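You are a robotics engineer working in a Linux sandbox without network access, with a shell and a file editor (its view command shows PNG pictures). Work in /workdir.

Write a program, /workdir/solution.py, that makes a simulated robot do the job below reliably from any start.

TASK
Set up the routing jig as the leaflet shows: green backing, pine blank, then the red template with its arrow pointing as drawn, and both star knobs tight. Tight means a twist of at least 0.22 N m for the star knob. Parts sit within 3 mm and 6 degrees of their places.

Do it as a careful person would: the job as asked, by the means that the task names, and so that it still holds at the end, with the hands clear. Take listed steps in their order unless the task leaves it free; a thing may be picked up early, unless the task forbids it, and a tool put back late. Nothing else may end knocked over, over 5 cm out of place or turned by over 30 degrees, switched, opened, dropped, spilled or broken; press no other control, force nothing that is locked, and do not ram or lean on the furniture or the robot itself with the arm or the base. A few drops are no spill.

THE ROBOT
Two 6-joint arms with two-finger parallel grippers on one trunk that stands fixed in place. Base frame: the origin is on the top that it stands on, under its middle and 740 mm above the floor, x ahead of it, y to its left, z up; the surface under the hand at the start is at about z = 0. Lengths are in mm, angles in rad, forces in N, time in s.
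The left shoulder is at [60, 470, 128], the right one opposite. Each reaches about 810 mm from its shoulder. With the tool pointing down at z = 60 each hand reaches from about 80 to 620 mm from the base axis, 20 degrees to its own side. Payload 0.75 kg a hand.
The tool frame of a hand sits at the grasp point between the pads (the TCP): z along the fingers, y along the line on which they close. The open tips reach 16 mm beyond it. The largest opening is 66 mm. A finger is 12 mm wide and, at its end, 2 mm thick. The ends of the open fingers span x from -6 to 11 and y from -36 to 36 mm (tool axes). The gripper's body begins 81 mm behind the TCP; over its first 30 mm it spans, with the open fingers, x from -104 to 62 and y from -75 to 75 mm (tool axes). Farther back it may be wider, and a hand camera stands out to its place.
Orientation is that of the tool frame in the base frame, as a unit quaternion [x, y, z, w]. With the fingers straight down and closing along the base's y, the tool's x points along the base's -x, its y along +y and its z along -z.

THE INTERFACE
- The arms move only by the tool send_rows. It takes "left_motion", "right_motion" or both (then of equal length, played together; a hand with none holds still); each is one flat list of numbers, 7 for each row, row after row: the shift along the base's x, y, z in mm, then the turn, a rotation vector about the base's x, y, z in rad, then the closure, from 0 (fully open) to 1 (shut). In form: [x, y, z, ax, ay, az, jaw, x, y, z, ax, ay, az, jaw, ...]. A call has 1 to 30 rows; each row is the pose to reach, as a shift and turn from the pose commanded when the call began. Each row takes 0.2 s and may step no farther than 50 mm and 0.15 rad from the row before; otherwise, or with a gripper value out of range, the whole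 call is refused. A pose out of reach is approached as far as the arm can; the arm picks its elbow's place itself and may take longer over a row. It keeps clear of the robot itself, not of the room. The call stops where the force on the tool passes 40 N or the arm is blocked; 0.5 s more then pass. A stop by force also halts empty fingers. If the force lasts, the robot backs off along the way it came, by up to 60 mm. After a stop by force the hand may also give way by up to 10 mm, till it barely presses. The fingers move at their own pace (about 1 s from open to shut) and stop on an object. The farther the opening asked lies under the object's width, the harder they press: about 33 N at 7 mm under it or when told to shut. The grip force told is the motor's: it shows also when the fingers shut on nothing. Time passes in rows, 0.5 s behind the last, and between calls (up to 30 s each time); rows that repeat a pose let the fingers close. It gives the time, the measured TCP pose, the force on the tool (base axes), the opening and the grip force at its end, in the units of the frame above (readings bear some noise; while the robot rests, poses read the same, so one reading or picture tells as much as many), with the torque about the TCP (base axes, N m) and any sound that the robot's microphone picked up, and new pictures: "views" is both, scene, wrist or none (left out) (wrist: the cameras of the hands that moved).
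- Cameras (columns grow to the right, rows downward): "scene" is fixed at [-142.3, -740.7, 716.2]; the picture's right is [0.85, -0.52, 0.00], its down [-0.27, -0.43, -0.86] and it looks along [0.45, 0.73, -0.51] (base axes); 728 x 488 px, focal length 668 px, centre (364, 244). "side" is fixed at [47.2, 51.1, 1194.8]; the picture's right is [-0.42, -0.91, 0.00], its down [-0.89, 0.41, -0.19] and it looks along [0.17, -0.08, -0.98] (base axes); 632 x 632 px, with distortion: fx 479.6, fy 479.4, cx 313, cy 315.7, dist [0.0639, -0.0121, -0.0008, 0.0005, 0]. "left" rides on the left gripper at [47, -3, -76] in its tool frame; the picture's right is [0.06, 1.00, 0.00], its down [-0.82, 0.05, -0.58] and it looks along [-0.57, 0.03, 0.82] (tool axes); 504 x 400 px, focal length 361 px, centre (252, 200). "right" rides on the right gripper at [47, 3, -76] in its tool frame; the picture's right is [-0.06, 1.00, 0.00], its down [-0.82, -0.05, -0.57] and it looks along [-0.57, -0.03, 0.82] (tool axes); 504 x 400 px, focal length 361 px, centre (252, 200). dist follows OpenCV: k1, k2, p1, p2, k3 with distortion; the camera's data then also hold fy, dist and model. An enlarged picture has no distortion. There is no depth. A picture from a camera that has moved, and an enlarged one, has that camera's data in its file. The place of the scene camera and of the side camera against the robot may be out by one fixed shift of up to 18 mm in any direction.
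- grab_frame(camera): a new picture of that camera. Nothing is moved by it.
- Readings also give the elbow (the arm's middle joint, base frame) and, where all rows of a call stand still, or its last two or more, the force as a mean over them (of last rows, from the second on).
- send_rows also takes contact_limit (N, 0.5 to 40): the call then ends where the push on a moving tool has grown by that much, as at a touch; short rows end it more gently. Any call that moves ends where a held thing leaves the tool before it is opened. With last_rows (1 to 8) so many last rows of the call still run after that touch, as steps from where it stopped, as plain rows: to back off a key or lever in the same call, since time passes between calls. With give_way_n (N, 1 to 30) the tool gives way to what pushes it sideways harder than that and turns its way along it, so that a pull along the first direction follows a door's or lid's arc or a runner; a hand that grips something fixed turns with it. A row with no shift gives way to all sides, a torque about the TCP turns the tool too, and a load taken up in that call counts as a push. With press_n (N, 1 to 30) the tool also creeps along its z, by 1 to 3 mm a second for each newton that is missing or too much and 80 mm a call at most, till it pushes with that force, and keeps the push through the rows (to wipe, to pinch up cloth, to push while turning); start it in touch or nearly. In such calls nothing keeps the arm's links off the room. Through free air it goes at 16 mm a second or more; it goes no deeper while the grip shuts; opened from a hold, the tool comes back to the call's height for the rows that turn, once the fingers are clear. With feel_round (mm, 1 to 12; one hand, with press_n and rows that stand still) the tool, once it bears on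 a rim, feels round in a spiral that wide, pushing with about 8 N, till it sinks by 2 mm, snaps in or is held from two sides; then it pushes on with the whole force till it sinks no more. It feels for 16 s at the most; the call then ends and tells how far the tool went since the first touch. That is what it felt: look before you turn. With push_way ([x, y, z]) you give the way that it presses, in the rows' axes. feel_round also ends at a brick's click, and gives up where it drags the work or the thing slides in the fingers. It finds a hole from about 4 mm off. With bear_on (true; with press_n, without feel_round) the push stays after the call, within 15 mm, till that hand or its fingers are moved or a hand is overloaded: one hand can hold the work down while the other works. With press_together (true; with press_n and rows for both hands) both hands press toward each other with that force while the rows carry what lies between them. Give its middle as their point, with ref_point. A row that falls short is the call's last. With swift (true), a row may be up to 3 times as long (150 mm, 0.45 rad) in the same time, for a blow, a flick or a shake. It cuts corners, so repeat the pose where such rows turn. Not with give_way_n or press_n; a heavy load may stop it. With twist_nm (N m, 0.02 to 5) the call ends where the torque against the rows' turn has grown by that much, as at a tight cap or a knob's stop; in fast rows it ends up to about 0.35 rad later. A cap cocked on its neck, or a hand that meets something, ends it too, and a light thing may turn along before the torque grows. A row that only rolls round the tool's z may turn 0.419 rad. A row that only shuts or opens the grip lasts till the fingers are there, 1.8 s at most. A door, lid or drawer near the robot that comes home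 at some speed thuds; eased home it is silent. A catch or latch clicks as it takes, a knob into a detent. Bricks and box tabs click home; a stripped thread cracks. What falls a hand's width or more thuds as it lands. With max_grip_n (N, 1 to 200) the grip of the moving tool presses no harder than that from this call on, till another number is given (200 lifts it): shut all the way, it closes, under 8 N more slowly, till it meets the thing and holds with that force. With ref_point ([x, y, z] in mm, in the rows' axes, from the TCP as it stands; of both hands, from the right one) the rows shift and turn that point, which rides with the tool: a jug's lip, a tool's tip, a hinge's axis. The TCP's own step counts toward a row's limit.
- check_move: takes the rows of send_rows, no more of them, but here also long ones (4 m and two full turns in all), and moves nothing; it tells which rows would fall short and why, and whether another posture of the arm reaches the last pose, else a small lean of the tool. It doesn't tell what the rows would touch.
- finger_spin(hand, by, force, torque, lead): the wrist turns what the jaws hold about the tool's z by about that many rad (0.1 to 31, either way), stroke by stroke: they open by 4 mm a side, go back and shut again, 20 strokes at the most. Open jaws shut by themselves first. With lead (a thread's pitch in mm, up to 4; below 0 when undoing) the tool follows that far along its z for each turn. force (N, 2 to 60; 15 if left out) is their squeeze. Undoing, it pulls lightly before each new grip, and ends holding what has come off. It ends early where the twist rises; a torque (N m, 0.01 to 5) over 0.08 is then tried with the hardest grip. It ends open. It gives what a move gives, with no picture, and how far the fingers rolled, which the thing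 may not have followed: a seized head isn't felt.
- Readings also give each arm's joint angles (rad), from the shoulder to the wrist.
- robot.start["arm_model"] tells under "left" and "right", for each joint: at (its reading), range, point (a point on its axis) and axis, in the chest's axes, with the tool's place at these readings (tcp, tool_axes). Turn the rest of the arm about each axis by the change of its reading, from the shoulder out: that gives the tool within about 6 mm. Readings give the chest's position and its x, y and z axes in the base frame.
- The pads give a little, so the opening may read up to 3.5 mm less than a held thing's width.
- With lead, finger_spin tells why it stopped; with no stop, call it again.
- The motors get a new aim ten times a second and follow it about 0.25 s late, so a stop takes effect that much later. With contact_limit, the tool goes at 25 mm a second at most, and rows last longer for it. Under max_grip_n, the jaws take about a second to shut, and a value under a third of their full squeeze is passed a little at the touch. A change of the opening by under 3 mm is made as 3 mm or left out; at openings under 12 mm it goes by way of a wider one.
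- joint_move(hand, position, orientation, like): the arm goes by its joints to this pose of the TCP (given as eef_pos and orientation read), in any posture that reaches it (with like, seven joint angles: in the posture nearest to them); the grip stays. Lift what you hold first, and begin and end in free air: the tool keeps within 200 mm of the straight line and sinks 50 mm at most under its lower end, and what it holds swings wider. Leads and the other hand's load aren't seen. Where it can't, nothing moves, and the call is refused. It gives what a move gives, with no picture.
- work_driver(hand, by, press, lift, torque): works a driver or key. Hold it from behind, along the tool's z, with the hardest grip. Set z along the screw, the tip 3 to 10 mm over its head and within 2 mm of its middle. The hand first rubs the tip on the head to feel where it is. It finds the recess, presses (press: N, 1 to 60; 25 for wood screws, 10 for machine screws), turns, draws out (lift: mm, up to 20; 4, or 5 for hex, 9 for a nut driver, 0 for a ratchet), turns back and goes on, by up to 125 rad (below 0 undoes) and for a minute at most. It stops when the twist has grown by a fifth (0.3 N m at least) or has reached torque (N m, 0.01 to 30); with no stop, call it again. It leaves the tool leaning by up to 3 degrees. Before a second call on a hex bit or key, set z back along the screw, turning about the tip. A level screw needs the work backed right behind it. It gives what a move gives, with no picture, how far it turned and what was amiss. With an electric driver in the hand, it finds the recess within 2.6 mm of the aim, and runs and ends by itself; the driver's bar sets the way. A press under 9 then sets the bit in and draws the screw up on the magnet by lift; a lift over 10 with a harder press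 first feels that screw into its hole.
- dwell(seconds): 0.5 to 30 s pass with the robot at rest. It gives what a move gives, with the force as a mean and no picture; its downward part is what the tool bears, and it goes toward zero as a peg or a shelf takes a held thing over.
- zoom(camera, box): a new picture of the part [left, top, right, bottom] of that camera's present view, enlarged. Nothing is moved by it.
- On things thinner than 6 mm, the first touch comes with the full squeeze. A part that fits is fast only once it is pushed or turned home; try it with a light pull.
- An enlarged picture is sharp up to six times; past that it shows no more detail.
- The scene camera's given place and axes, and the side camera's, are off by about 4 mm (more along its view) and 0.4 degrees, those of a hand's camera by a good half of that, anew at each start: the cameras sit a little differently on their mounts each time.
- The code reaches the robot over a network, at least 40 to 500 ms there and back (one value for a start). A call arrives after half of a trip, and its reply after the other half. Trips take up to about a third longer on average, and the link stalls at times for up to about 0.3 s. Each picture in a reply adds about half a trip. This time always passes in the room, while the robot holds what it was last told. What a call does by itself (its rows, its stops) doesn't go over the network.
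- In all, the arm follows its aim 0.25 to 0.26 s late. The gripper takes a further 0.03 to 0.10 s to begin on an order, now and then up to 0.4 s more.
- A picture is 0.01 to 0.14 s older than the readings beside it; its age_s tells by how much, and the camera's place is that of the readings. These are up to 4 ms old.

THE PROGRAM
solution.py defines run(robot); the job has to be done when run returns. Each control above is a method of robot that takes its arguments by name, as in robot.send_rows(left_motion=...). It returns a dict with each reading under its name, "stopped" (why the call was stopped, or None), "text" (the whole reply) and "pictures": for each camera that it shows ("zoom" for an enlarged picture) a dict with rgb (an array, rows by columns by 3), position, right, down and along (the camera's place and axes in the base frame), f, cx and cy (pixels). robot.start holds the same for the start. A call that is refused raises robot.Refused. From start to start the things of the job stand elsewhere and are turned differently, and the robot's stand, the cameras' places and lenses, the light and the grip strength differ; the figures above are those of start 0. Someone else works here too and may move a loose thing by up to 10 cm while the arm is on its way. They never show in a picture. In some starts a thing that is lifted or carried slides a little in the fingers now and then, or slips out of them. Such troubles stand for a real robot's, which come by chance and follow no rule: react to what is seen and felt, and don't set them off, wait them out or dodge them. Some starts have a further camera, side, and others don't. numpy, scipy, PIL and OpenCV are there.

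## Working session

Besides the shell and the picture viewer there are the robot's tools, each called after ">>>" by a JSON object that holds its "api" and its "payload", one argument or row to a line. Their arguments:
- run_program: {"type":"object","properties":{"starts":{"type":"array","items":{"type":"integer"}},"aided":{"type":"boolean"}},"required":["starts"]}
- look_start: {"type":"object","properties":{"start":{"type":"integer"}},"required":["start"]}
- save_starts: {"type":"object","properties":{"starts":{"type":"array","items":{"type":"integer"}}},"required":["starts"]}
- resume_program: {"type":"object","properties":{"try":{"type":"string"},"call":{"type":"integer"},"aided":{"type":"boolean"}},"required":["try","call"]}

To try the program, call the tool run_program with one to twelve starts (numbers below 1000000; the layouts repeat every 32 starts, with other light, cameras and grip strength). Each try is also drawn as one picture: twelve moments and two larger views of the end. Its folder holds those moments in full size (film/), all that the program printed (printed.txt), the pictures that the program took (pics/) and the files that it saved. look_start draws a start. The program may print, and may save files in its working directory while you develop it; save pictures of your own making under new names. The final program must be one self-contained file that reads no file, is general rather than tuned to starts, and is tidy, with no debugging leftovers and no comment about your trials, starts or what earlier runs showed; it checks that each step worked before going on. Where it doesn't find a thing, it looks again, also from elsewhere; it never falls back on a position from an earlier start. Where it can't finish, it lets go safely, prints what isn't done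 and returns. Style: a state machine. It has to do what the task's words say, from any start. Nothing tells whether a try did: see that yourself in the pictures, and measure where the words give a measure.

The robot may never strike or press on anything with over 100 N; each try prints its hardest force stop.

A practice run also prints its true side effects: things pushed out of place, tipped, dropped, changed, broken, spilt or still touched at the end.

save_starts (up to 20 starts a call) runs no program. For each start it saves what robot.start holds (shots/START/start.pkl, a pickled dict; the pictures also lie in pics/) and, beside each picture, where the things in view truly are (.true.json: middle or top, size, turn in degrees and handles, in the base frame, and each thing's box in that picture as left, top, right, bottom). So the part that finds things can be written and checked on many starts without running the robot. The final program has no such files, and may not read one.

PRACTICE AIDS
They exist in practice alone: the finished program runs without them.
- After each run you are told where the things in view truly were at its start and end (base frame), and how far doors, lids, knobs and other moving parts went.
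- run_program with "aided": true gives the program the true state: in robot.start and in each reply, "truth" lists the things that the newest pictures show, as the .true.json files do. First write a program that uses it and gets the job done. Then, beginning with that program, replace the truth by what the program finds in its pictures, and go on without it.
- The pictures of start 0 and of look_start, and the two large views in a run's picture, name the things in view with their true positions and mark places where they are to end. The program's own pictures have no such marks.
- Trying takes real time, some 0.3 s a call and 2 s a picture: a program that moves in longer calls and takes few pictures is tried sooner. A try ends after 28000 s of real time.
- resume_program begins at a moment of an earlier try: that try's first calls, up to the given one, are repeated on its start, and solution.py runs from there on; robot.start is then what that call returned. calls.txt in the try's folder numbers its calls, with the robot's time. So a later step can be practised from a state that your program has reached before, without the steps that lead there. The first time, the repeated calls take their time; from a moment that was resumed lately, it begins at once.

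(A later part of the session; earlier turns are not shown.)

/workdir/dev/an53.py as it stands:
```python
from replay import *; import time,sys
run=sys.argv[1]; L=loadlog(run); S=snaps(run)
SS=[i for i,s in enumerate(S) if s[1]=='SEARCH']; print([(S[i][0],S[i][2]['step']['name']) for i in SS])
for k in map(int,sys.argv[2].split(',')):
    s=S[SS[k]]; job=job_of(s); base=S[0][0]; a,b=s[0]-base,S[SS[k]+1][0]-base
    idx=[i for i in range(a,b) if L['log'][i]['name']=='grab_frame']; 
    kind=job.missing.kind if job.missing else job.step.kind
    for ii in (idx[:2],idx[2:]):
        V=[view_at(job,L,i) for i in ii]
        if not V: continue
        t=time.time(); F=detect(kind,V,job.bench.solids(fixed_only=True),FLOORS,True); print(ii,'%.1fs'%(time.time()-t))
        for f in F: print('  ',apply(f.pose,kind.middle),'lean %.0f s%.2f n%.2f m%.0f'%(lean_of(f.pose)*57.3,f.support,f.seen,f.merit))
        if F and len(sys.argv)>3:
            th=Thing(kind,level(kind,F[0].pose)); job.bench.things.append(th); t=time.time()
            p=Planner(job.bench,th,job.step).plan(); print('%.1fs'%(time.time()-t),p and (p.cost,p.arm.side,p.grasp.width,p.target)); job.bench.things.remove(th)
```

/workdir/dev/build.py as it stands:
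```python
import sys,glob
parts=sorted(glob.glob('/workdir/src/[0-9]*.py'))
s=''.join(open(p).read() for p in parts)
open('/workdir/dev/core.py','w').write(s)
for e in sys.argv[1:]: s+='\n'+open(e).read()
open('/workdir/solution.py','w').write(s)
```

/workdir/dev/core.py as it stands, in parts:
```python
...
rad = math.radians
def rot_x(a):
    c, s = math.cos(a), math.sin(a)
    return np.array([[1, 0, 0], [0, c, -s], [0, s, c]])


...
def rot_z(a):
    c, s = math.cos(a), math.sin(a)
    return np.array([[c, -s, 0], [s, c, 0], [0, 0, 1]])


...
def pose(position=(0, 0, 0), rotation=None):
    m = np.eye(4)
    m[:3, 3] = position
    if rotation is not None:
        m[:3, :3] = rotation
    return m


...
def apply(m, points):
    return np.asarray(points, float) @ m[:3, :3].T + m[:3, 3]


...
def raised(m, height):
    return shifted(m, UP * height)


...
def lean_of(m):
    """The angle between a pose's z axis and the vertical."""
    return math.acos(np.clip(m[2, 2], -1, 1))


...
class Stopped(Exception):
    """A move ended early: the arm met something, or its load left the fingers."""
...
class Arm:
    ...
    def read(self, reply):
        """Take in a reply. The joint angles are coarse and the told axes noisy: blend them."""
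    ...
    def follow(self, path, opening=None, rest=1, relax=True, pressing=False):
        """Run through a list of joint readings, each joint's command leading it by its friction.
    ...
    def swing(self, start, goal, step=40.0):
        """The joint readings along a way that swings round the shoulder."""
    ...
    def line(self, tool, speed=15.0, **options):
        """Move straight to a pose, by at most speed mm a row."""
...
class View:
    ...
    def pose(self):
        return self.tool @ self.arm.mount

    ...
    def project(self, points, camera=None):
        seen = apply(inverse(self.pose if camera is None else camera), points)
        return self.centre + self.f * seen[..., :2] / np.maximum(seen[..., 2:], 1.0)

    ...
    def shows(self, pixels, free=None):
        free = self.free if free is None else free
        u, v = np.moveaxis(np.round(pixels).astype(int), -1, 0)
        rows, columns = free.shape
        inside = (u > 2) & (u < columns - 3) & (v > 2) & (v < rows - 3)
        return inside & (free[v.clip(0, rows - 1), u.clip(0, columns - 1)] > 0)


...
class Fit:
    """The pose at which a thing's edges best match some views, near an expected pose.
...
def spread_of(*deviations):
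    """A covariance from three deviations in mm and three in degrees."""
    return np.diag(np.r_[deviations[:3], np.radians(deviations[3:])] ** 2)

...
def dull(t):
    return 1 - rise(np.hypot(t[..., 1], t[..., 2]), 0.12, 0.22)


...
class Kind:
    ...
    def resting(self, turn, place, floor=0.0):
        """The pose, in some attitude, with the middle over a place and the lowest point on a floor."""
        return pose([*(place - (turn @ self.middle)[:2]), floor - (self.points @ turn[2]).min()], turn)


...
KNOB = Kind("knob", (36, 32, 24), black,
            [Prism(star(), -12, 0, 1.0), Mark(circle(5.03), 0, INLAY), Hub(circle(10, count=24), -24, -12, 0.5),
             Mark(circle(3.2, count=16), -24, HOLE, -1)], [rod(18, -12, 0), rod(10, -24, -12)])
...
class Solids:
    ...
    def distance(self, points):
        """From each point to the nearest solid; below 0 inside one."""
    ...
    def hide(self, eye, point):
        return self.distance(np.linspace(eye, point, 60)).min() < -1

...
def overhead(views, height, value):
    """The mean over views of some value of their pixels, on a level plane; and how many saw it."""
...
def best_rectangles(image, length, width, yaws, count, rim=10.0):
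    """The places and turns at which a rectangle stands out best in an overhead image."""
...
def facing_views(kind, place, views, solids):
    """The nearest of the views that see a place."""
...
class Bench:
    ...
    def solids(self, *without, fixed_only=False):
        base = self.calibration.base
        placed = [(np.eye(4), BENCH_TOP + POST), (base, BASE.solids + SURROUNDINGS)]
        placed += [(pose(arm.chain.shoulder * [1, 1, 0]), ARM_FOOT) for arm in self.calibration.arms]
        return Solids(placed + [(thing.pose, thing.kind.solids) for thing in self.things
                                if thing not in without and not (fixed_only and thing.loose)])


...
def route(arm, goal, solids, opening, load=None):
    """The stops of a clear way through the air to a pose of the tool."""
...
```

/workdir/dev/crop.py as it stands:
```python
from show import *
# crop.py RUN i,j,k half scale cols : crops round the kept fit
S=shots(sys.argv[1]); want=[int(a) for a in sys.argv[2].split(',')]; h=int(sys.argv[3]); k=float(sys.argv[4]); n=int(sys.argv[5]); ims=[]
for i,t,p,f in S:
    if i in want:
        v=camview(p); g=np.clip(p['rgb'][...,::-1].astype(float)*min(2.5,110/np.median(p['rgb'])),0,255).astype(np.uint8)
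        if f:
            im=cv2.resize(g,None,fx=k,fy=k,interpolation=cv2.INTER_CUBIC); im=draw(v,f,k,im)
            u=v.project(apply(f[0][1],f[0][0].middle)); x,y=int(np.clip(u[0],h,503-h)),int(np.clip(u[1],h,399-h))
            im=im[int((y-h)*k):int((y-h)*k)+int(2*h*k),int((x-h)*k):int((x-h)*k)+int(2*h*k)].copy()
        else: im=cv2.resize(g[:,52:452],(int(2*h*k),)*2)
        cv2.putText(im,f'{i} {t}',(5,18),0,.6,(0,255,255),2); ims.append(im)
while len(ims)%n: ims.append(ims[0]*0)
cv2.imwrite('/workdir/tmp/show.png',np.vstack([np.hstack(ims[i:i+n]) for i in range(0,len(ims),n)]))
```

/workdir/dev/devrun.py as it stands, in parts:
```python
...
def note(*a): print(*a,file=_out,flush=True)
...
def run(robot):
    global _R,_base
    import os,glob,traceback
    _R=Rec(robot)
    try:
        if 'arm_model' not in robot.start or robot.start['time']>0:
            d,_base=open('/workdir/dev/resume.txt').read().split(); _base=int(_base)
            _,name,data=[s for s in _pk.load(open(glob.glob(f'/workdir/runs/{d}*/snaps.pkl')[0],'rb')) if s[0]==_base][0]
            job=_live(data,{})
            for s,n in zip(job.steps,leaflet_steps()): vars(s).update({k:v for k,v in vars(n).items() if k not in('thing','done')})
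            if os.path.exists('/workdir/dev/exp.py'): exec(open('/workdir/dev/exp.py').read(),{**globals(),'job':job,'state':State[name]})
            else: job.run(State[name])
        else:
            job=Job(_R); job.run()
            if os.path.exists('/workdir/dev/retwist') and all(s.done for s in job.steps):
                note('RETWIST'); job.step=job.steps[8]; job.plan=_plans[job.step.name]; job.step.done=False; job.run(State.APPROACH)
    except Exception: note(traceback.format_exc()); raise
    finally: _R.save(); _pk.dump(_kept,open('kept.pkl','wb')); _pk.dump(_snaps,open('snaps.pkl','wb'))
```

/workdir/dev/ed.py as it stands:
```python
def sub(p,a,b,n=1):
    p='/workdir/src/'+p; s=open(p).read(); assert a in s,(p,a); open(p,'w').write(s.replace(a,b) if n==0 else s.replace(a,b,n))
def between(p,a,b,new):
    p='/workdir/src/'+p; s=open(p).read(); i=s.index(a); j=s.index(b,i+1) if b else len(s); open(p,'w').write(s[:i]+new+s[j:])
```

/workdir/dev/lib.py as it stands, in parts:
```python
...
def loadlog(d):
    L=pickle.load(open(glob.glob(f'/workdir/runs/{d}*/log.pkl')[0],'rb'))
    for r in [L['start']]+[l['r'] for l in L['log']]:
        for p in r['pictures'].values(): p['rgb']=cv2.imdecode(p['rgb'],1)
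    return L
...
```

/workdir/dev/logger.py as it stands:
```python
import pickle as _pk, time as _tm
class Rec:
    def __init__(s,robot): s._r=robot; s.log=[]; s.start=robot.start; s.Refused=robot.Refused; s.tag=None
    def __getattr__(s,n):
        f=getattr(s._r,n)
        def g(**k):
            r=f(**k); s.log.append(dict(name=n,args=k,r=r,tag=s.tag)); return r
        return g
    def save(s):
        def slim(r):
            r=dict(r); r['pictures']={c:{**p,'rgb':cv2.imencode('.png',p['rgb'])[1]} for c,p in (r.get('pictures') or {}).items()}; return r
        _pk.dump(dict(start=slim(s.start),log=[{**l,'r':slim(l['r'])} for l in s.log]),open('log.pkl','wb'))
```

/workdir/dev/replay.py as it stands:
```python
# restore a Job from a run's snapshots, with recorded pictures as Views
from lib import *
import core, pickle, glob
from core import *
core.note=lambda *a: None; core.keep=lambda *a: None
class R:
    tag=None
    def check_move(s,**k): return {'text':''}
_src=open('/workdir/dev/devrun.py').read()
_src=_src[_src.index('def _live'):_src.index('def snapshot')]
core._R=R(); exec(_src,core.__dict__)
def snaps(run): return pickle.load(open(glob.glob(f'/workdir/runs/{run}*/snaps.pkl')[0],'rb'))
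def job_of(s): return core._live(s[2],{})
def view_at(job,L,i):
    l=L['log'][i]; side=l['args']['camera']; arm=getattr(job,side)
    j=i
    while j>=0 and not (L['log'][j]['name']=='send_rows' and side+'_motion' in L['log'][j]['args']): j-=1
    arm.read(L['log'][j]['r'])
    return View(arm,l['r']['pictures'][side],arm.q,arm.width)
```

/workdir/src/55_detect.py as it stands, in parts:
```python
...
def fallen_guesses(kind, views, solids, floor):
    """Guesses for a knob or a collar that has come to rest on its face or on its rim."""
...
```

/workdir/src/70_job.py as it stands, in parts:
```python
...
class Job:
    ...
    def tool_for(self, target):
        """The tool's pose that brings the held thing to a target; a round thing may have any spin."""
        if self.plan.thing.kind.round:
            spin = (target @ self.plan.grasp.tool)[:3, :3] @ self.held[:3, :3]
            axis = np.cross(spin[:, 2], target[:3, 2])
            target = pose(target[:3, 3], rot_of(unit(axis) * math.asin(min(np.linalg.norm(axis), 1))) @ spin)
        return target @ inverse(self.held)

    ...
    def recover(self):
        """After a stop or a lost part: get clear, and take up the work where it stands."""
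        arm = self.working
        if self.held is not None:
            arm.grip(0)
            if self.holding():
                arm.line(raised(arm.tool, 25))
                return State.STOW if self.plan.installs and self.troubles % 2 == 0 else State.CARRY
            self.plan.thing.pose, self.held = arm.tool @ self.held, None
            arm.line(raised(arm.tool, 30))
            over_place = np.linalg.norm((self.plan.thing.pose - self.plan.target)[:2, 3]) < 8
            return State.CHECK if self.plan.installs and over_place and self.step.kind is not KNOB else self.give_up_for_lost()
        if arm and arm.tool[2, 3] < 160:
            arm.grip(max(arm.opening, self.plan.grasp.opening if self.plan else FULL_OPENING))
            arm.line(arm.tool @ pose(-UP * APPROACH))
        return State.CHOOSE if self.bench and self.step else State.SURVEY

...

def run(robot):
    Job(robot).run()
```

View /workdir/tmp/show.png

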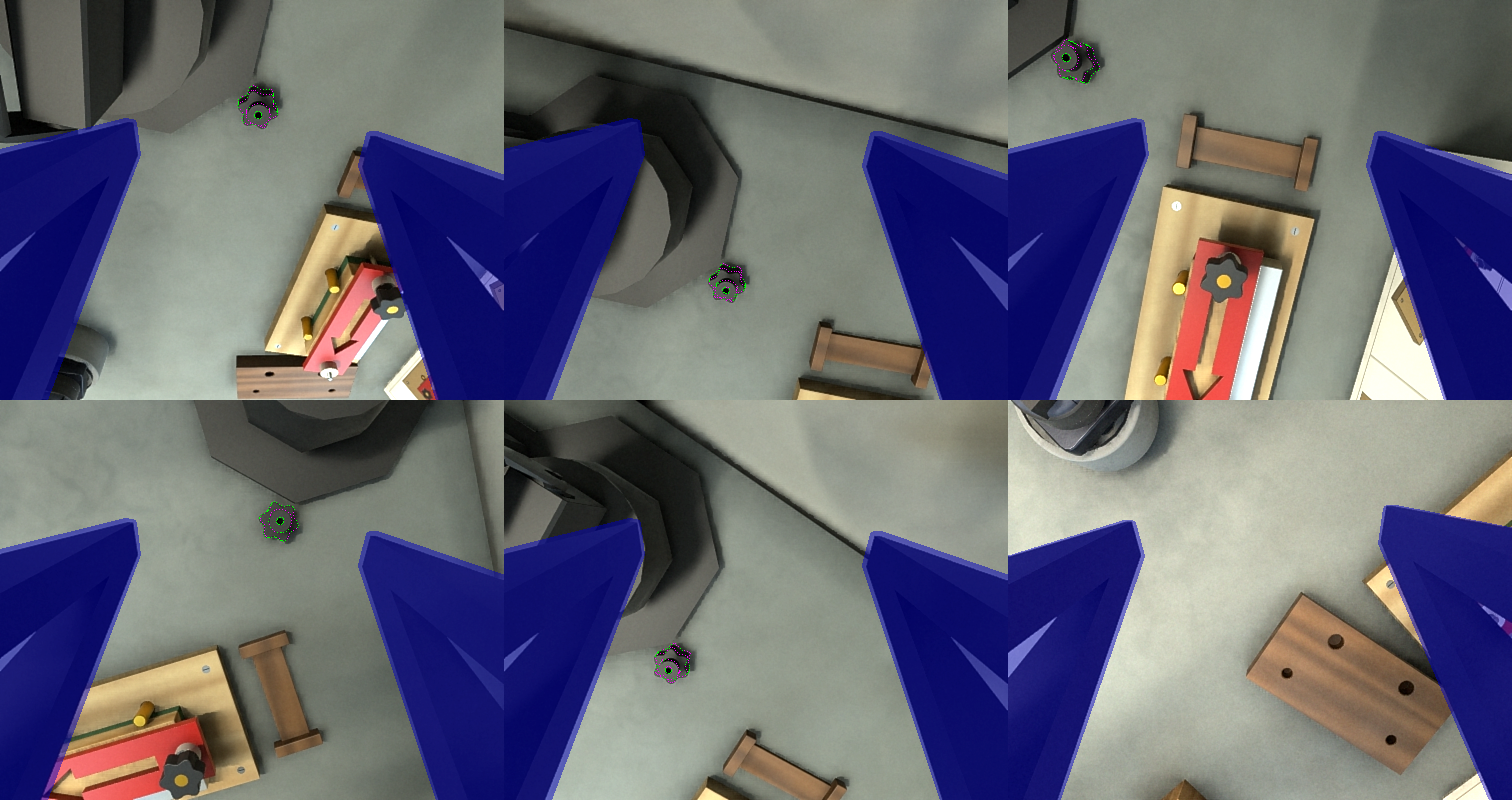

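```bash
cd /workdir/dev; cat > /tmp/e4.py <<'E'
from ed import *
between('55_detect.py','def fallen_guesses','def bar_guesses','''def fallen_guesses(kind, views, solids, floor):
    """Guesses for a knob or a collar on its face or on its rim: spots that stand out, tried in many attitudes."""
    def value(view):
        tint = view.tint(view.rgb)
        return np.clip(tint[..., 0] * (-1 if kind is KNOB else 1), -0.3, 0.7) * dull(tint)

    side, spots = 0.7 * kind.size[0], []
    for view in views:
        for score, place, _ in best_rectangles(overhead([view], floor + 12, value)[0], side, side, [0.0], 6):
            middle = np.r_[place, floor + 12]
            if score > 0.12 and 8 < solids.distance(middle[None])[0] < 19 and not solids.hide(view.pose[:3, 3], middle):
                spots.append((score, place, view))
    spots.sort(key=lambda spot: -spot[0])
    apart = [spot for i, spot in enumerate(spots) if all(math.dist(spot[1], other[1]) > 12 for other in spots[:i])]
    attitudes = ((180, 60, 20), (90, 360, 30), (64, 360, 30)) if kind is KNOB else ((90, 180, 30),)
    for _, place, view in apart[:4]:
        fits = [Fit(kind, kind.resting(rot_z(rad(heading)) @ rot_x(rad(lean)), place, floor),
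                    spread_of(4, 4, 2, 2, 2, 10) if lean == 180 else spread_of(4, 2.5, 4, 4, 12, 4), [view], tries=40)
                for lean, span, step in attitudes for heading in range(0, span, step)]
        yield max(fits, key=lambda fit: fit.merit).pose, spread_of(2, 2, 2, 3, 3, 3)


''')
E
PYTHONPATH=. python3 /tmp/e4.py; cd ..; python3 dev/build.py dev/logger.py dev/devrun.py; cd dev; python3 an53.py 022_start62 0,1 p;  python3 an53.py 022_start43 0 
```

```text
[(295, 'right knob'), (326, 'right knob'), (352, 'right knob'), (378, 'right knob'), (404, 'right knob'), (436, 'right knob')]
[296, 299] 2.3s
[302, 304, 307, 309, 311, 313, 315, 317, 320, 322, 325] 11.8s
[328, 330] 4.7s
[333, 335, 337, 339, 341, 343, 346, 348, 351] 9.9s
[(44, 'fence'), (113, 'fence'), (267, 'blank')]
[45, 47] 4.0s
   [202.83   7.97  10.91] lean 90 s0.73 n1.88 m52
```

```bash
cd /workdir/dev; cat > an54.py <<'E'
from replay import *; import time,sys
run='022_start62'; L=loadlog(run); S=snaps(run)
s=[s for s in S if s[1]=='SEARCH'][0]; job=job_of(s)
for I in ([299],[302, 304, 307, 309, 311, 313, 315, 317, 320, 322, 325],[328, 330,333, 335, 337, 339, 341, 343, 346, 348, 351]):
  V=[view_at(job,L,i) for i in I]
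  so=job.bench.solids(fixed_only=True)
  for p,sp in fallen_guesses(KNOB,V,so,0):
    W=facing_views(KNOB,p,V,so); f=Fit(KNOB,p,sp,W); print(apply(p,KNOB.middle),round(lean_of(p)*57.3),[I[V.index(w)] for w in W],f.merit,f.support,f.seen)
E
python3 an54.py
```

```text
[173.07 406.92  11.71] 179 [299] 17.917344879287082 0.8383442187896063 1.0
[297.87 582.28  16.65] 61 [299] -8.978391695999234 0.22873221917386302 0.7960526315789473
[553.2  417.2   18.74] 93 [325, 315] -9.695313420836563 0.26376123083664166 1.7115384615384617
[130.   591.15  16.5 ] 83 [311, 313] -4.920143927409609 0.26881528468258065 1.65
[317.15 589.73  15.92] 83 [313, 311, 325] -14.503868109301768 0.23143744886314838 3.0
[176.78 415.16  12.96] 177 [309, 311, 315] -0.6053606621934295 0.4358653021014762 3.0
[319.98  55.63  21.89] 84 [343, 330, 333] -23.665133188012703 0.1997339775652322 3.0
[178.44 420.46  17.77] 86 [335, 337] -9.292194141037232 0.3100743452560269 2.0
[618.65 437.8   16.4 ] 65 [351, 339] -24.15171329581895 0.0 1.388157894736842
[510.63 414.72  18.06] 93 [351, 341, 339] -21.489255163717623 0.20412396662430424 2.75
```

```bash
cd /workdir/dev; cat > an56.py <<'E'
from replay import *; import time,sys
run='022_start62'; L=loadlog(run); S=snaps(run)
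s=[s for s in S if s[1]=='SEARCH'][0]; job=job_of(s)
I=[i for i in range(297,460) if L['log'][i]['name']=='grab_frame']
def value(view):
    tint = view.tint(view.rgb); return np.clip(-tint[..., 0], -0.3, 0.7) * dull(tint)
for i in I:
    v=view_at(job,L,i)
    if not v.shows(v.project(np.array([[173,407,12.]])))[0] or v.arm.side!='left': continue
    im=overhead([v],12,value)[0]; out=[]
    for side,rim in ((25,10),(31,6),(34,8)):
        R=best_rectangles(im,side,side,[0.0],12,rim); k=min(range(len(R)),key=lambda k:math.dist(R[k][1],(173,407)))
        p=R[k][1]; fs=[max((Fit(KNOB,KNOB.resting(rot_z(rad(h))@rot_x(math.pi),p),spread_of(w,w,1.5,2,2,10),[v],tries=t) for h in (0,20,40)),key=lambda f:f.merit).support for w,t in ((4,40),(6,100))]
        out.append('%d %.2f %s %.2f %.2f'%(k,R[k][0],p-(173,407),*fs))
    print(i,round(np.linalg.norm(v.pose[:3,3]-(173,407,12))),' | '.join(out))
E
python3 an56.py
```

```text
299 307 2 0.32 [ 5. -1.] 0.81 0.83 | 1 0.30 [ 5. -1.] 0.81 0.83 | 0 0.35 [3. 1.] 0.83 0.81
309 322 6 0.30 [5. 9.] 0.47 0.79 | 4 0.28 [3. 9.] 0.48 0.47 | 3 0.33 [1. 5.] 0.80 0.81
311 358 3 0.31 [ 5. 11.] 0.56 0.54 | 3 0.27 [3. 9.] 0.55 0.57 | 1 0.32 [1. 7.] 0.85 0.84
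315 366 3 0.28 [13.  1.] 0.36 0.35 | 3 0.26 [11. -1.] 0.36 0.38 | 2 0.32 [7. 1.] 0.76 0.78
335 330 3 0.29 [ 3. -1.] 0.78 0.79 | 1 0.27 [ 3. -1.] 0.78 0.79 | 1 0.33 [3. 1.] 0.79 0.78
337 359 0 0.39 [ 5. 11.] 0.48 0.45 | 0 0.33 [3. 9.] 0.48 0.52 | 0 0.38 [1. 7.] 0.83 0.82
361 327 1 0.33 [5. 3.] 0.79 0.80 | 0 0.30 [5. 1.] 0.78 0.77 | 0 0.35 [3. 1.] 0.78 0.76
363 356 1 0.30 [ 5. 11.] 0.47 0.47 | 1 0.26 [3. 9.] 0.46 0.49 | 0 0.30 [1. 7.] 0.83 0.81
385 415 7 0.26 [  3. -11.] 0.86 0.86 | 7 0.24 [ 3. -9.] 0.88 0.87 | 2 0.26 [ 1. -7.] 0.87 0.86
387 328 2 0.30 [5. 3.] 0.79 0.79 | 2 0.28 [3. 3.] 0.77 0.77 | 1 0.33 [3. 3.] 0.77 0.77
389 357 0 0.30 [ 5. 11.] 0.48 0.47 | 1 0.26 [5. 9.] 0.47 0.48 | 0 0.31 [1. 7.] 0.83 0.84
393 373 1 0.35 [11.  1.] 0.45 0.46 | 1 0.32 [ 9. -1.] 0.78 0.78 | 0 0.38 [7. 1.] 0.79 0.78
415 328 1 0.28 [5. 3.] 0.72 0.69 | 1 0.27 [3. 1.] 0.70 0.69 | 0 0.31 [3. 3.] 0.70 0.69
418 358 2 0.33 [ 5. 11.] 0.45 0.51 | 3 0.29 [3. 9.] 0.52 0.53 | 2 0.33 [1. 7.] 0.84 0.84
420 391 0 0.41 [ 9. 13.] 0.45 0.44 | 0 0.35 [ 9. 13.] 0.45 0.44 | 0 0.39 [7. 9.] 0.57 0.60
443 378 0 0.36 [-7.  7.] 0.71 0.70 | 0 0.32 [-7.  7.] 0.71 0.70 | 0 0.39 [ 3. -3.] 0.71 0.71
445 328 1 0.33 [9. 3.] 0.47 0.48 | 1 0.29 [9. 1.] 0.44 0.80 | 0 0.34 [7. 1.] 0.79 0.80
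447 360 2 0.33 [ 5. 11.] 0.46 0.47 | 4 0.29 [3. 9.] 0.49 0.45 | 2 0.34 [1. 7.] 0.86 0.87
449 391 1 0.36 [ 9. 13.] 0.44 0.47 | 2 0.31 [ 9. 15.] 0.40 0.51 | 0 0.36 [7. 9.] 0.51 0.65
451 398 1 0.30 [13. -1.] 0.42 0.44 | 1 0.27 [13.  1.] 0.48 0.43 | 0 0.33 [9. 1.] 0.74 0.76
```

```bash
cd /workdir/dev; cat > /tmp/e5.py <<'E'
from ed import *
sub('55_detect.py','0.7 * kind.size[0], []','0.95 * kind.size[0], []')
sub('55_detect.py','side, side, [0.0], 6):','side, side, [0.0], 6, 8):')
sub('55_detect.py','spread_of(4, 4, 2, 2, 2, 10) if lean == 180 else spread_of(4, 2.5, 4, 4, 12, 4), [view], tries=40)','spread_of(5, 5, 1.5, 2, 2, 10) if lean == 180 else spread_of(5, 3, 5, 4, 12, 4), [view], tries=60)')
E
PYTHONPATH=. python3 /tmp/e5.py; cd ..; python3 dev/build.py dev/logger.py dev/devrun.py; cd dev; python3 an53.py 022_start62 0,1 p
```

```text
[(295, 'right knob'), (326, 'right knob'), (352, 'right knob'), (378, 'right knob'), (404, 'right knob'), (436, 'right knob')]
[296, 299] 2.1s
[302, 304, 307, 309, 311, 313, 315, 317, 320, 322, 325] 13.1s
   [172.97 406.53  13.7 ] lean 180 s0.79 n3.00 m59
0.5s (np.float64(21.048383764608886), 'left', 20, array([[  0.5 ,   0.  ,   0.87, 340.39],
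       [ -0.87,  -0.  ,   0.5 , 476.  ],
       [  0.  ,  -1.  ,   0.  ,  18.  ],
       [  0.  ,   0.  ,   0.  ,   1.  ]]))
[328, 330] 3.8s
[333, 335, 337, 339, 341, 343, 346, 348, 351] 11.1s
   [173.21 406.14  13.03] lean 179 s0.80 n2.23 m42
0.5s (np.float64(20.963767705213368), 'left', 20, array([[  0.5 ,   0.  ,   0.87, 340.39],
       [ -0.87,  -0.  ,   0.5 , 476.  ],
       [  0.  ,  -1.  ,   0.  ,  18.  ],
       [  0.  ,   0.  ,   0.  ,   1.  ]]))
```

```bash
cd /workdir/dev; cat > /tmp/e6.py <<'E'
from ed import *
sub('70_job.py','''            arm.line(raised(arm.tool, 30))
''','''            arm.line(raised(arm.tool, 30))
            self.robot.dwell(seconds=3)     # what has fallen may still roll
''')
sub('../dev/devrun.py','''def run(robot):
''','''def _inject(job,seed):
    spec=open('/workdir/dev/inject').read().split(); p=float(spec[0]); rng=np.random.default_rng(seed); plain=Job.carry; n=[0]; last=[None]
    def carry(self):
        plan=self.plan; arm=plan.arm
        if n[0]<int(spec[1]) and last[0]!=self.step.name and rng.random()<p and (len(spec)<3 or plan.thing.kind.name in spec[2:]):
            n[0]+=1; last[0]=self.step.name
            tool=self.tool_for(raised(plan.target,self.step.hover if plan.installs else 25))
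            stops=route(arm,tool,self.bench.solids(plan.thing),arm.width,apply(self.held,plan.thing.kind.points))
            path=[q for a,b in zip([arm.q]+stops,stops) for q in arm.swing(a,b)]
            k=int(rng.random()*0.8*len(path))
            if k: arm.follow(path[:k],rest=0,relax=False)
            arm.follow(path[k:k+1],min(66,arm.width+12),relax=False)
            note('INJECT',plan.thing.kind.name,k,len(path),np.round(arm.tool[:3,3]))
            raise Stopped('injected drop')
        return plain(self)
    Job.carry=carry
def run(robot):
''')
sub('../dev/devrun.py','''    try:
        if 'arm_model' ''','''    if os.path.exists('/workdir/dev/inject'): _inject(None,int(abs(sum(robot.start['left_eef_pos'])*10+sum(robot.start['right_eef_pos'])*1000)))
    try:
        if 'arm_model' ''')
E
PYTHONPATH=. python3 /tmp/e6.py; cd ..; python3 dev/build.py dev/logger.py dev/devrun.py; echo "022_start62 295" > dev/resume.txt
```

```text
(no output)
```

>>> {"api": "resume_program", "payload": {
  "try": "022_start62",
  "call": 295
}}

```text
start 62: the program ran to its end; ended at 871 s after 272 calls; force stops 1, the hardest at 44 N; side effects: none; picture: runs/026_start62/film.png
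truly, at the start (base frame, mm): aluminum fence middle [341.0, -24.0, 27.0], turned 14.0 degrees; fiberboard backing middle [413.0, 502.0, 6.0], turned 53.0 degrees; pine blank middle [389.0, -126.0, 10.0], turned 10.0 degrees; arrow template middle [335.0, 365.0, 16.0], turned 2.0 degrees; stop peg middle [231.0, 182.0, 20.0], turned 117.0 degrees; spacer collar middle [463.0, 120.0, 5.0], turned 162.0 degrees; stop peg middle [451.0, 169.0, 20.0], turned 93.0 degrees; spacer collar middle [269.0, 433.0, 5.0], turned 151.0 degrees; star knob middle [189.0, 346.0, 12.0], turned -138.0 degrees; star knob middle [454.0, 239.0, 12.0], turned -28.0 degrees; peg holder middle [335.0, -2.0, 10.0], turned -76.0 degrees; cracked pane middle [358.0, -233.0, 67.0], turned 0.0 degrees; pane stand middle [358.0, -230.0, 15.0], turned 0.0 degrees; template rest middle [335.0, 365.0, 6.0], turned 2.0 degrees; thumb nut middle [282.0, -359.0, 149.0], turned -90.0 degrees; amber pane middle [328.0, -359.0, 78.0], turned -180.0 degrees
truly, at the end (base frame, mm): aluminum fence middle [377.0, 195.0, 25.0], turned -90.0 degrees; fiberboard backing middle [337.0, 195.0, 24.0], turned 90.0 degrees; pine blank middle [336.0, 195.0, 39.0], turned 90.0 degrees; arrow template middle [338.0, 195.0, 53.0], turned -90.0 degrees; stop peg middle [303.0, 240.0, 24.0], turned 85.0 degrees; spacer collar middle [338.0, 116.0, 62.0], turned -58.0 degrees; stop peg middle [302.0, 150.0, 24.0], turned 139.0 degrees; spacer collar middle [338.0, 275.0, 62.0], turned 130.0 degrees; star knob middle [338.0, 115.0, 79.0], turned -101.0 degrees; star knob middle [338.0, 275.0, 79.0], turned -154.0 degrees; thumb nut middle [282.0, -359.0, 149.0], turned -90.0 degrees; lantern roof middle [328.0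, -405.0, 165.0], turned -90.0 degrees; thumb nut middle [374.0, -451.0, 149.0], turned -90.0 degrees; amber pane middle [328.0, -359.0, 78.0], turned -180.0 degrees; lantern frame middle [328.0, -405.0, 76.0], turned -90.0 degrees; cracked pane middle [358.0, -233.0, 67.0], turned 0.0 degrees
Stopped: stopped in row 5 (left hand): the held thing left the tool; the commanded pose is now the measured one
Stopped: the fingers did not shut on the knob
Stopped: the fingers did not shut on the knob
Stopped: out of reach
Stopped: out of reach
Stopped: stopped in row 6 (left hand): the force on the tool passed its limit at 44 N (the readings are from after the stop); the commanded pose is now the measured one
The jig is set up.
```

```bash
cd /workdir; cat runs/026_start62/out.txt | grep -v "^stroke\|^twist\|^align" | sed 's/STATE //; s/right knob//' | cut -c1-150 | paste -s -d' ' | sed 's/   call/#/g' | fold -w 4000 | head -5; cd dev; python3 show.py 026
```

```text
SEARCH  t 501.2 # 295 stock knob [(array([172.7, 408.4,  13.2]), 173)] [(0.58, 9)] CHOOSE  t 513.0 # 300 plan left 29.48 False [172. 409.   1.] [ -0.   -6.  -30.3] [330. 510.   0.] APPROACH  t 513.0 # 325 near [ 0.29 -1.36  0.45  4.09  0.8   2.13] s0.70 n1.00 GRASP  t 525.5 # 327 shut 16.0 [ 0.38  0.02  0.15 -0.05  0.47 -0.01] held [ 0.98  0.07  0.53 -0.08 -0.21 -0.2 ] s0.19 n0.64 m-6.3 w 16.0 held [ 0.63  0.47  2.94  0.5   0.9  -2.68] s0.40 n0.71 m-0.4 w 16.0 held [  5.85   0.8   -0.93   3.42 -25.58  -6.54] s0.82 n0.43 m11.8 w 16.0 CARRY  t 533.9 # 334 SET_DOWN  t 536.6 # 335 held [-0.05 -0.02 -0.07  0.06 -0.09  0.16] s0.74 n0.42 m9.6 w 16.0 held [ 0.01 -0.01 -0.13  0.16 -0.24  0.21] s0.74 n0.46 m9.7 w 16.0 held [ 0.09 -0.02 -0.29  0.1  -0.15  0.17] s0.77 n0.50 m9.5 w 16.0 set [ 2.2  -0.6   2.69] [-3. -2. 11.] CHOOSE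  t 544.2 # 340 plan left 20.41 False [333. 510.   3.] [  0.    7.6 -29.1] [320. 464.  18.] APPROACH  t 544.2 # 349 near [-4.07 -1.01  2.87 -2.15  0.39  8.83] s0.54 n1.00 GRASP  t 555.7 # 352 shut 16.0 [-1.72 -0.64 -0.57  0.2  -0.32  0.17] held [-0.27 -0.3  -0.43 -0.13 -0.32  0.52] s0.39 n0.83 m1.0 w 16.0 held [-0.65  0.37 -0.14 -0.13 10.57  1.39] s0.37 n0.88 m-5.2 w 16.0 held [  0.35  -2.51  -2.42 -12.81   8.66  -3.9 ] s0.46 n0.87 m-2.8 w 16.0 CARRY  t 565.3 # 360 SET_DOWN  t 574.1 # 362 held [-0.24 -0.26 -0.2  -0.11  0.07  0.44] s0.35 n0.85 m-1.5 w 16.0 held [ 1.01  0.76 -3.8  -2.41  2.96 -3.56] s0.47 n0.86 m-0.6 w 16.0 held [  0.87  -1.41  -4.04 -10.93   3.62  -6.58] s0.74 n0.84 m10.3 w 16.0 STOPPED stopped in row 5 (left hand): the held thing left the tool; the commanded pose is now the measured one RECOVER  t 575.7 # 364 SEARCH  t 578.2 # 367 stock knob [(array([322.2, 466.1,   9.8]), 177)] [(0.74, 25)] CHOOSE  t 590.3 # 371 plan left 20.7 False [322. 466.  -2.] [  0.    7.6 -29.1] [320. 464.  18.] APPROACH  t 590.3 # 384 near [ 0.85  0.34 -2.71  0.21  1.64 -0.03] s0.54 n1.00 GRASP  t 607.0 # 387 shut 25.8 [-0.89 -1.28 -0.13  0.25 -0.19 -0.11] STOPPED the fingers did not shut on the knob RECOVER  t 612.6 # 391 CHOOSE  t 615.8 # 393 plan left 19.82 False [323. 466.   0.] [  0.    7.6 -29.1] [340. 464.  18.] APPROACH  t 615.8 # 404 near [-3.62  0.67  1.35 -0.44  0.07  8.43] s0.56 n1.00 GRASP  t 622.7 # 406 shut 12.9 [-1.65 -0.99  0.35  0.27 -0.29  0.03] STOPPED the fingers did not shut on the knob RECOVER  t 628.2 # 410 CHOOSE  t 631.6 # 412 plan left 19.37 False [320. 467.  -1.] [  0.    7.6 -29.1] [340. 464.  18.] APPROACH  t 631.6 # 423 near [-1.29  1.25  2.48  2.36 -2.26 16.71] s0.52 n1.00 GRASP  t 634.6 # 425 STOPPED out of reach RECOVER  t 636.2 # 426 CHOOSE  t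 639.1 # 428 plan left 21.85 False [318. 467.  -3.] [  0.    5.4 -30.6] [340. 476.  18.] APPROACH  t 639.1 # 435 near [ -4.83  -1.09   0.42   0.6   -2.94 -12.1 ] s0.21 n1.00 SEARCH  t 645.0 # 437 stock knob [(array([308.3, 458.1,  13.5]), 179)] [(0.73, 30)] CHOOSE  t 654.8 # 441 plan left 19.81 False [308. 458.   2.] [  0.    7.6 -29.1] [320. 464.  18.] APPROACH  t 654.8 # 459 near [-0.48  1.96  1.06 -1.62 -0.3  -0.46] s0.54 n1.00 GRASP  t 666.3 # 461 STOPPED out of reach RECOVER  t 667.8 # 462 CHOOSE  t 670.7 # 464 plan left 19.54 False [307. 457.   0.] [  0.    7.6 -29.1] [340. 464.  18.] APPROACH  t 670.7 # 481 near [-0.01  0.09 -0.26 -0.1   0.22  0.49] s0.54 n1.00 GRASP  t 675.8 # 483 shut 16.0 [-1.3  -1.49  0.7   0.48 -0.31  0.2 ] held [-0.14  0.19 -0.31 -0.22  0.12 -0.5 ] s0.59 n0.79 m8.9 w 16.0 held [-0.78  0.22 -0.15 -0.68  3.1  -0.95] s0.51 n0.84 m3.8 w 16.0 held [-0.93  0.28  0.13 -0.78  3.93 -1.28] s0.46 n0.85 m3.4 w 16.0 CARRY  t 683.1 # 489 SET_DOWN  t 689.5 # 490 held [-0.26  0.31 -0.15 -0.08  0.03 -0.6 ] s0.48 n0.77 m3.3 w 16.0 held [-0.76 -0.07  0.23 -1.87  1.53 -1.53] s0.56 n0.78 m6.5 w 16.0 held [-0.75 -0.43  0.18 -3.72  1.6  -2.27] s0.59 n0.80 m9.0 w 16.0 set [1.81 1.45 1.08] [-4.  2.  9.] CHOOSE  t 695.5 # 495 plan left 9.09 False [342. 466.  19.] [-0.  -7.6  2.6] [350. 470.  24.] APPROACH  t 695.5 # 495 STOPPED stopped in row 6 
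(left hand): the force on the tool passed its limit at 44 N (the readings are from after the stop); the commanded pose is now RECOVER  t 698.8 # 496 CHOOSE  t 701.7 # 498 plan left 9.09 False [342. 466.  19.] [-0.  -7.6  2.6] [350. 470.  24.] APPROACH  t 701.7 # 498 near [ 2.92 -0.67  1.98  0.08  1.82  2.9 ] s0.38 n1.00 SEARCH  t 710.0 # 500 stock knob [(array([333. , 469.9,  16.8]), 89)] [(0.56, 8)] CHOOSE  t 719.6 # 505 plan left 9.08 False [343. 463.  17.] [-0.  -7.6  2.6] [350. 470.  24.] APPROACH  t 719.6 # 505 near [-0.32  0.25  0.72 -1.44 -2.39 -1.2 ] s0.66 n1.00 GRASP  t 730.8 # 507 shut 34.6 [ 0.55  0.05  0.34 -0.04  0.14 -0.12] held [ 0.29 -0.44 -0.23  0.07 -0.52 -0.87] s0.49 n0.86 m5.2 w 34.6 held [ 0.64  0.68 -0.88 -0.31 -0.76 -0.56] s0.46 n0.86 m6.4 w 34.6 held [ 0.32  0.8   1.05  5.37 -2.89  2.28] s0.50 n0.86 m5.0 w 34.6 CARRY  t 738.2 # 513 SET_DOWN  t 744.2 # 514 held [ 0.14 -0.44  0.03  0.09 -0.26 -0.82] s0.46 n0.86 m4.1 w 34.6 held [ 0.38 -0.44 -0.35  0.46 -0.59 -0.48] s0.47 n0.86 m5.6 w 34.6 held [ 0.29  0.48 -0.14  6.34 -0.49  3.22] s0.53 n0.86 m7.1 w 34.6 set [-0.47 -0.    0.73] [-0. -1.  6.] CHOOSE  t 750.7 # 519 plan left 0.04 True [349. 470.  24.] [0. 0. 2.] [337. 113.  91.] APPROACH  t 750.7 # 519 near [-0.29  0.55  0.71  0.11  1.36 -0.43] s0.83 n1.00 GRASP  t 757.2 # 521 shut 30.8 [-0.93 -0.22 -0.43 -0.07 -0.1  -0.13] held [-0.2   0.14 -1.38  0.01  1.55 -0.11] s0.88 n0.57 m14.3 w 30.8 held [ 0.53  0.1  -2.83  0.11  2.82 -0.03] s0.95 n0.56 m19.7 w 30.8 held [ 0.6   0.1  -2.96  0.17  2.89  0.04] s0.96 n0.56 m20.0 w 30.8 CARRY  t 767.0 # 529 INSERT  t 771.6 # 530 held [-0.02 -0.01  0.04 -0.08  0.08 -0.09] s0.82 n0.56 m17.5 w 30.8 held [-0.12 -0.    0.19 -0.25  0.34 -0.15] s0.86 n0.56 m18.5 w 30.8 held [-0.05 -0.01  0.08 -0.5   0.38 -0.24] s0.89 n0.57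 m18.7 w 30.8 down 2 [ 1.12 -2.12  7.94] [-0. -1.  2.] press  : [-0.4, 0.0, -1.0] ch [-0.  8. 10.] pull [ 0.41 -2.33  4.29] [-0.02 -0.06  0.02] [ 1.  1. -7.] pull [ 0.41 -2.33  4.29] [-0.01 -0.13  0.07] [  2.   0. -11.] TIGHTEN  t 804.7 # 542 CHECK  t 866.5 # 564 placed  [-0.6  -0.12  1.42] 2.0 deg s0.78 n1.00 CHOOSE  t 867.7 # 566 FINISH None t 867.7 # 566
[(1, 'at', []), (4, 'at', []), (31, 'near', ['knob']), (38, 'lifted', ['knob']), (40, 'hover', ['knob']), (56, 'near', ['knob']), (64, 'lifted', ['knob']), (67, 'hover', ['knob']), (73, 'at', []), (75, 'at', []), (91, 'near', ['knob']), (110, 'near', ['knob']), (129, 'near', ['knob']), (141, 'near', ['knob']), (143, 'at', []), (145, 'at', []), (165, 'near', ['knob']), (187, 'near', ['knob']), (193, 'lifted', ['knob']), (195, 'hover', ['knob']), (204, 'near', ['knob']), (206, 'at', []), (209, 'at', []), (211, 'near', ['knob']), (217, 'lifted', ['knob']), (219, 'hover', ['knob']), (225, 'near', ['knob']), (233, 'lifted', ['knob']), (236, 'hover', ['knob']), (270, 'placed', ['knob'])]
```

```bash
cd /workdir/dev; python3 crop.py 026 31,38,40,56,64,67,91,110,187,193,204,211,217,219,225 70 2.2 5
```

```text
(no output)
```

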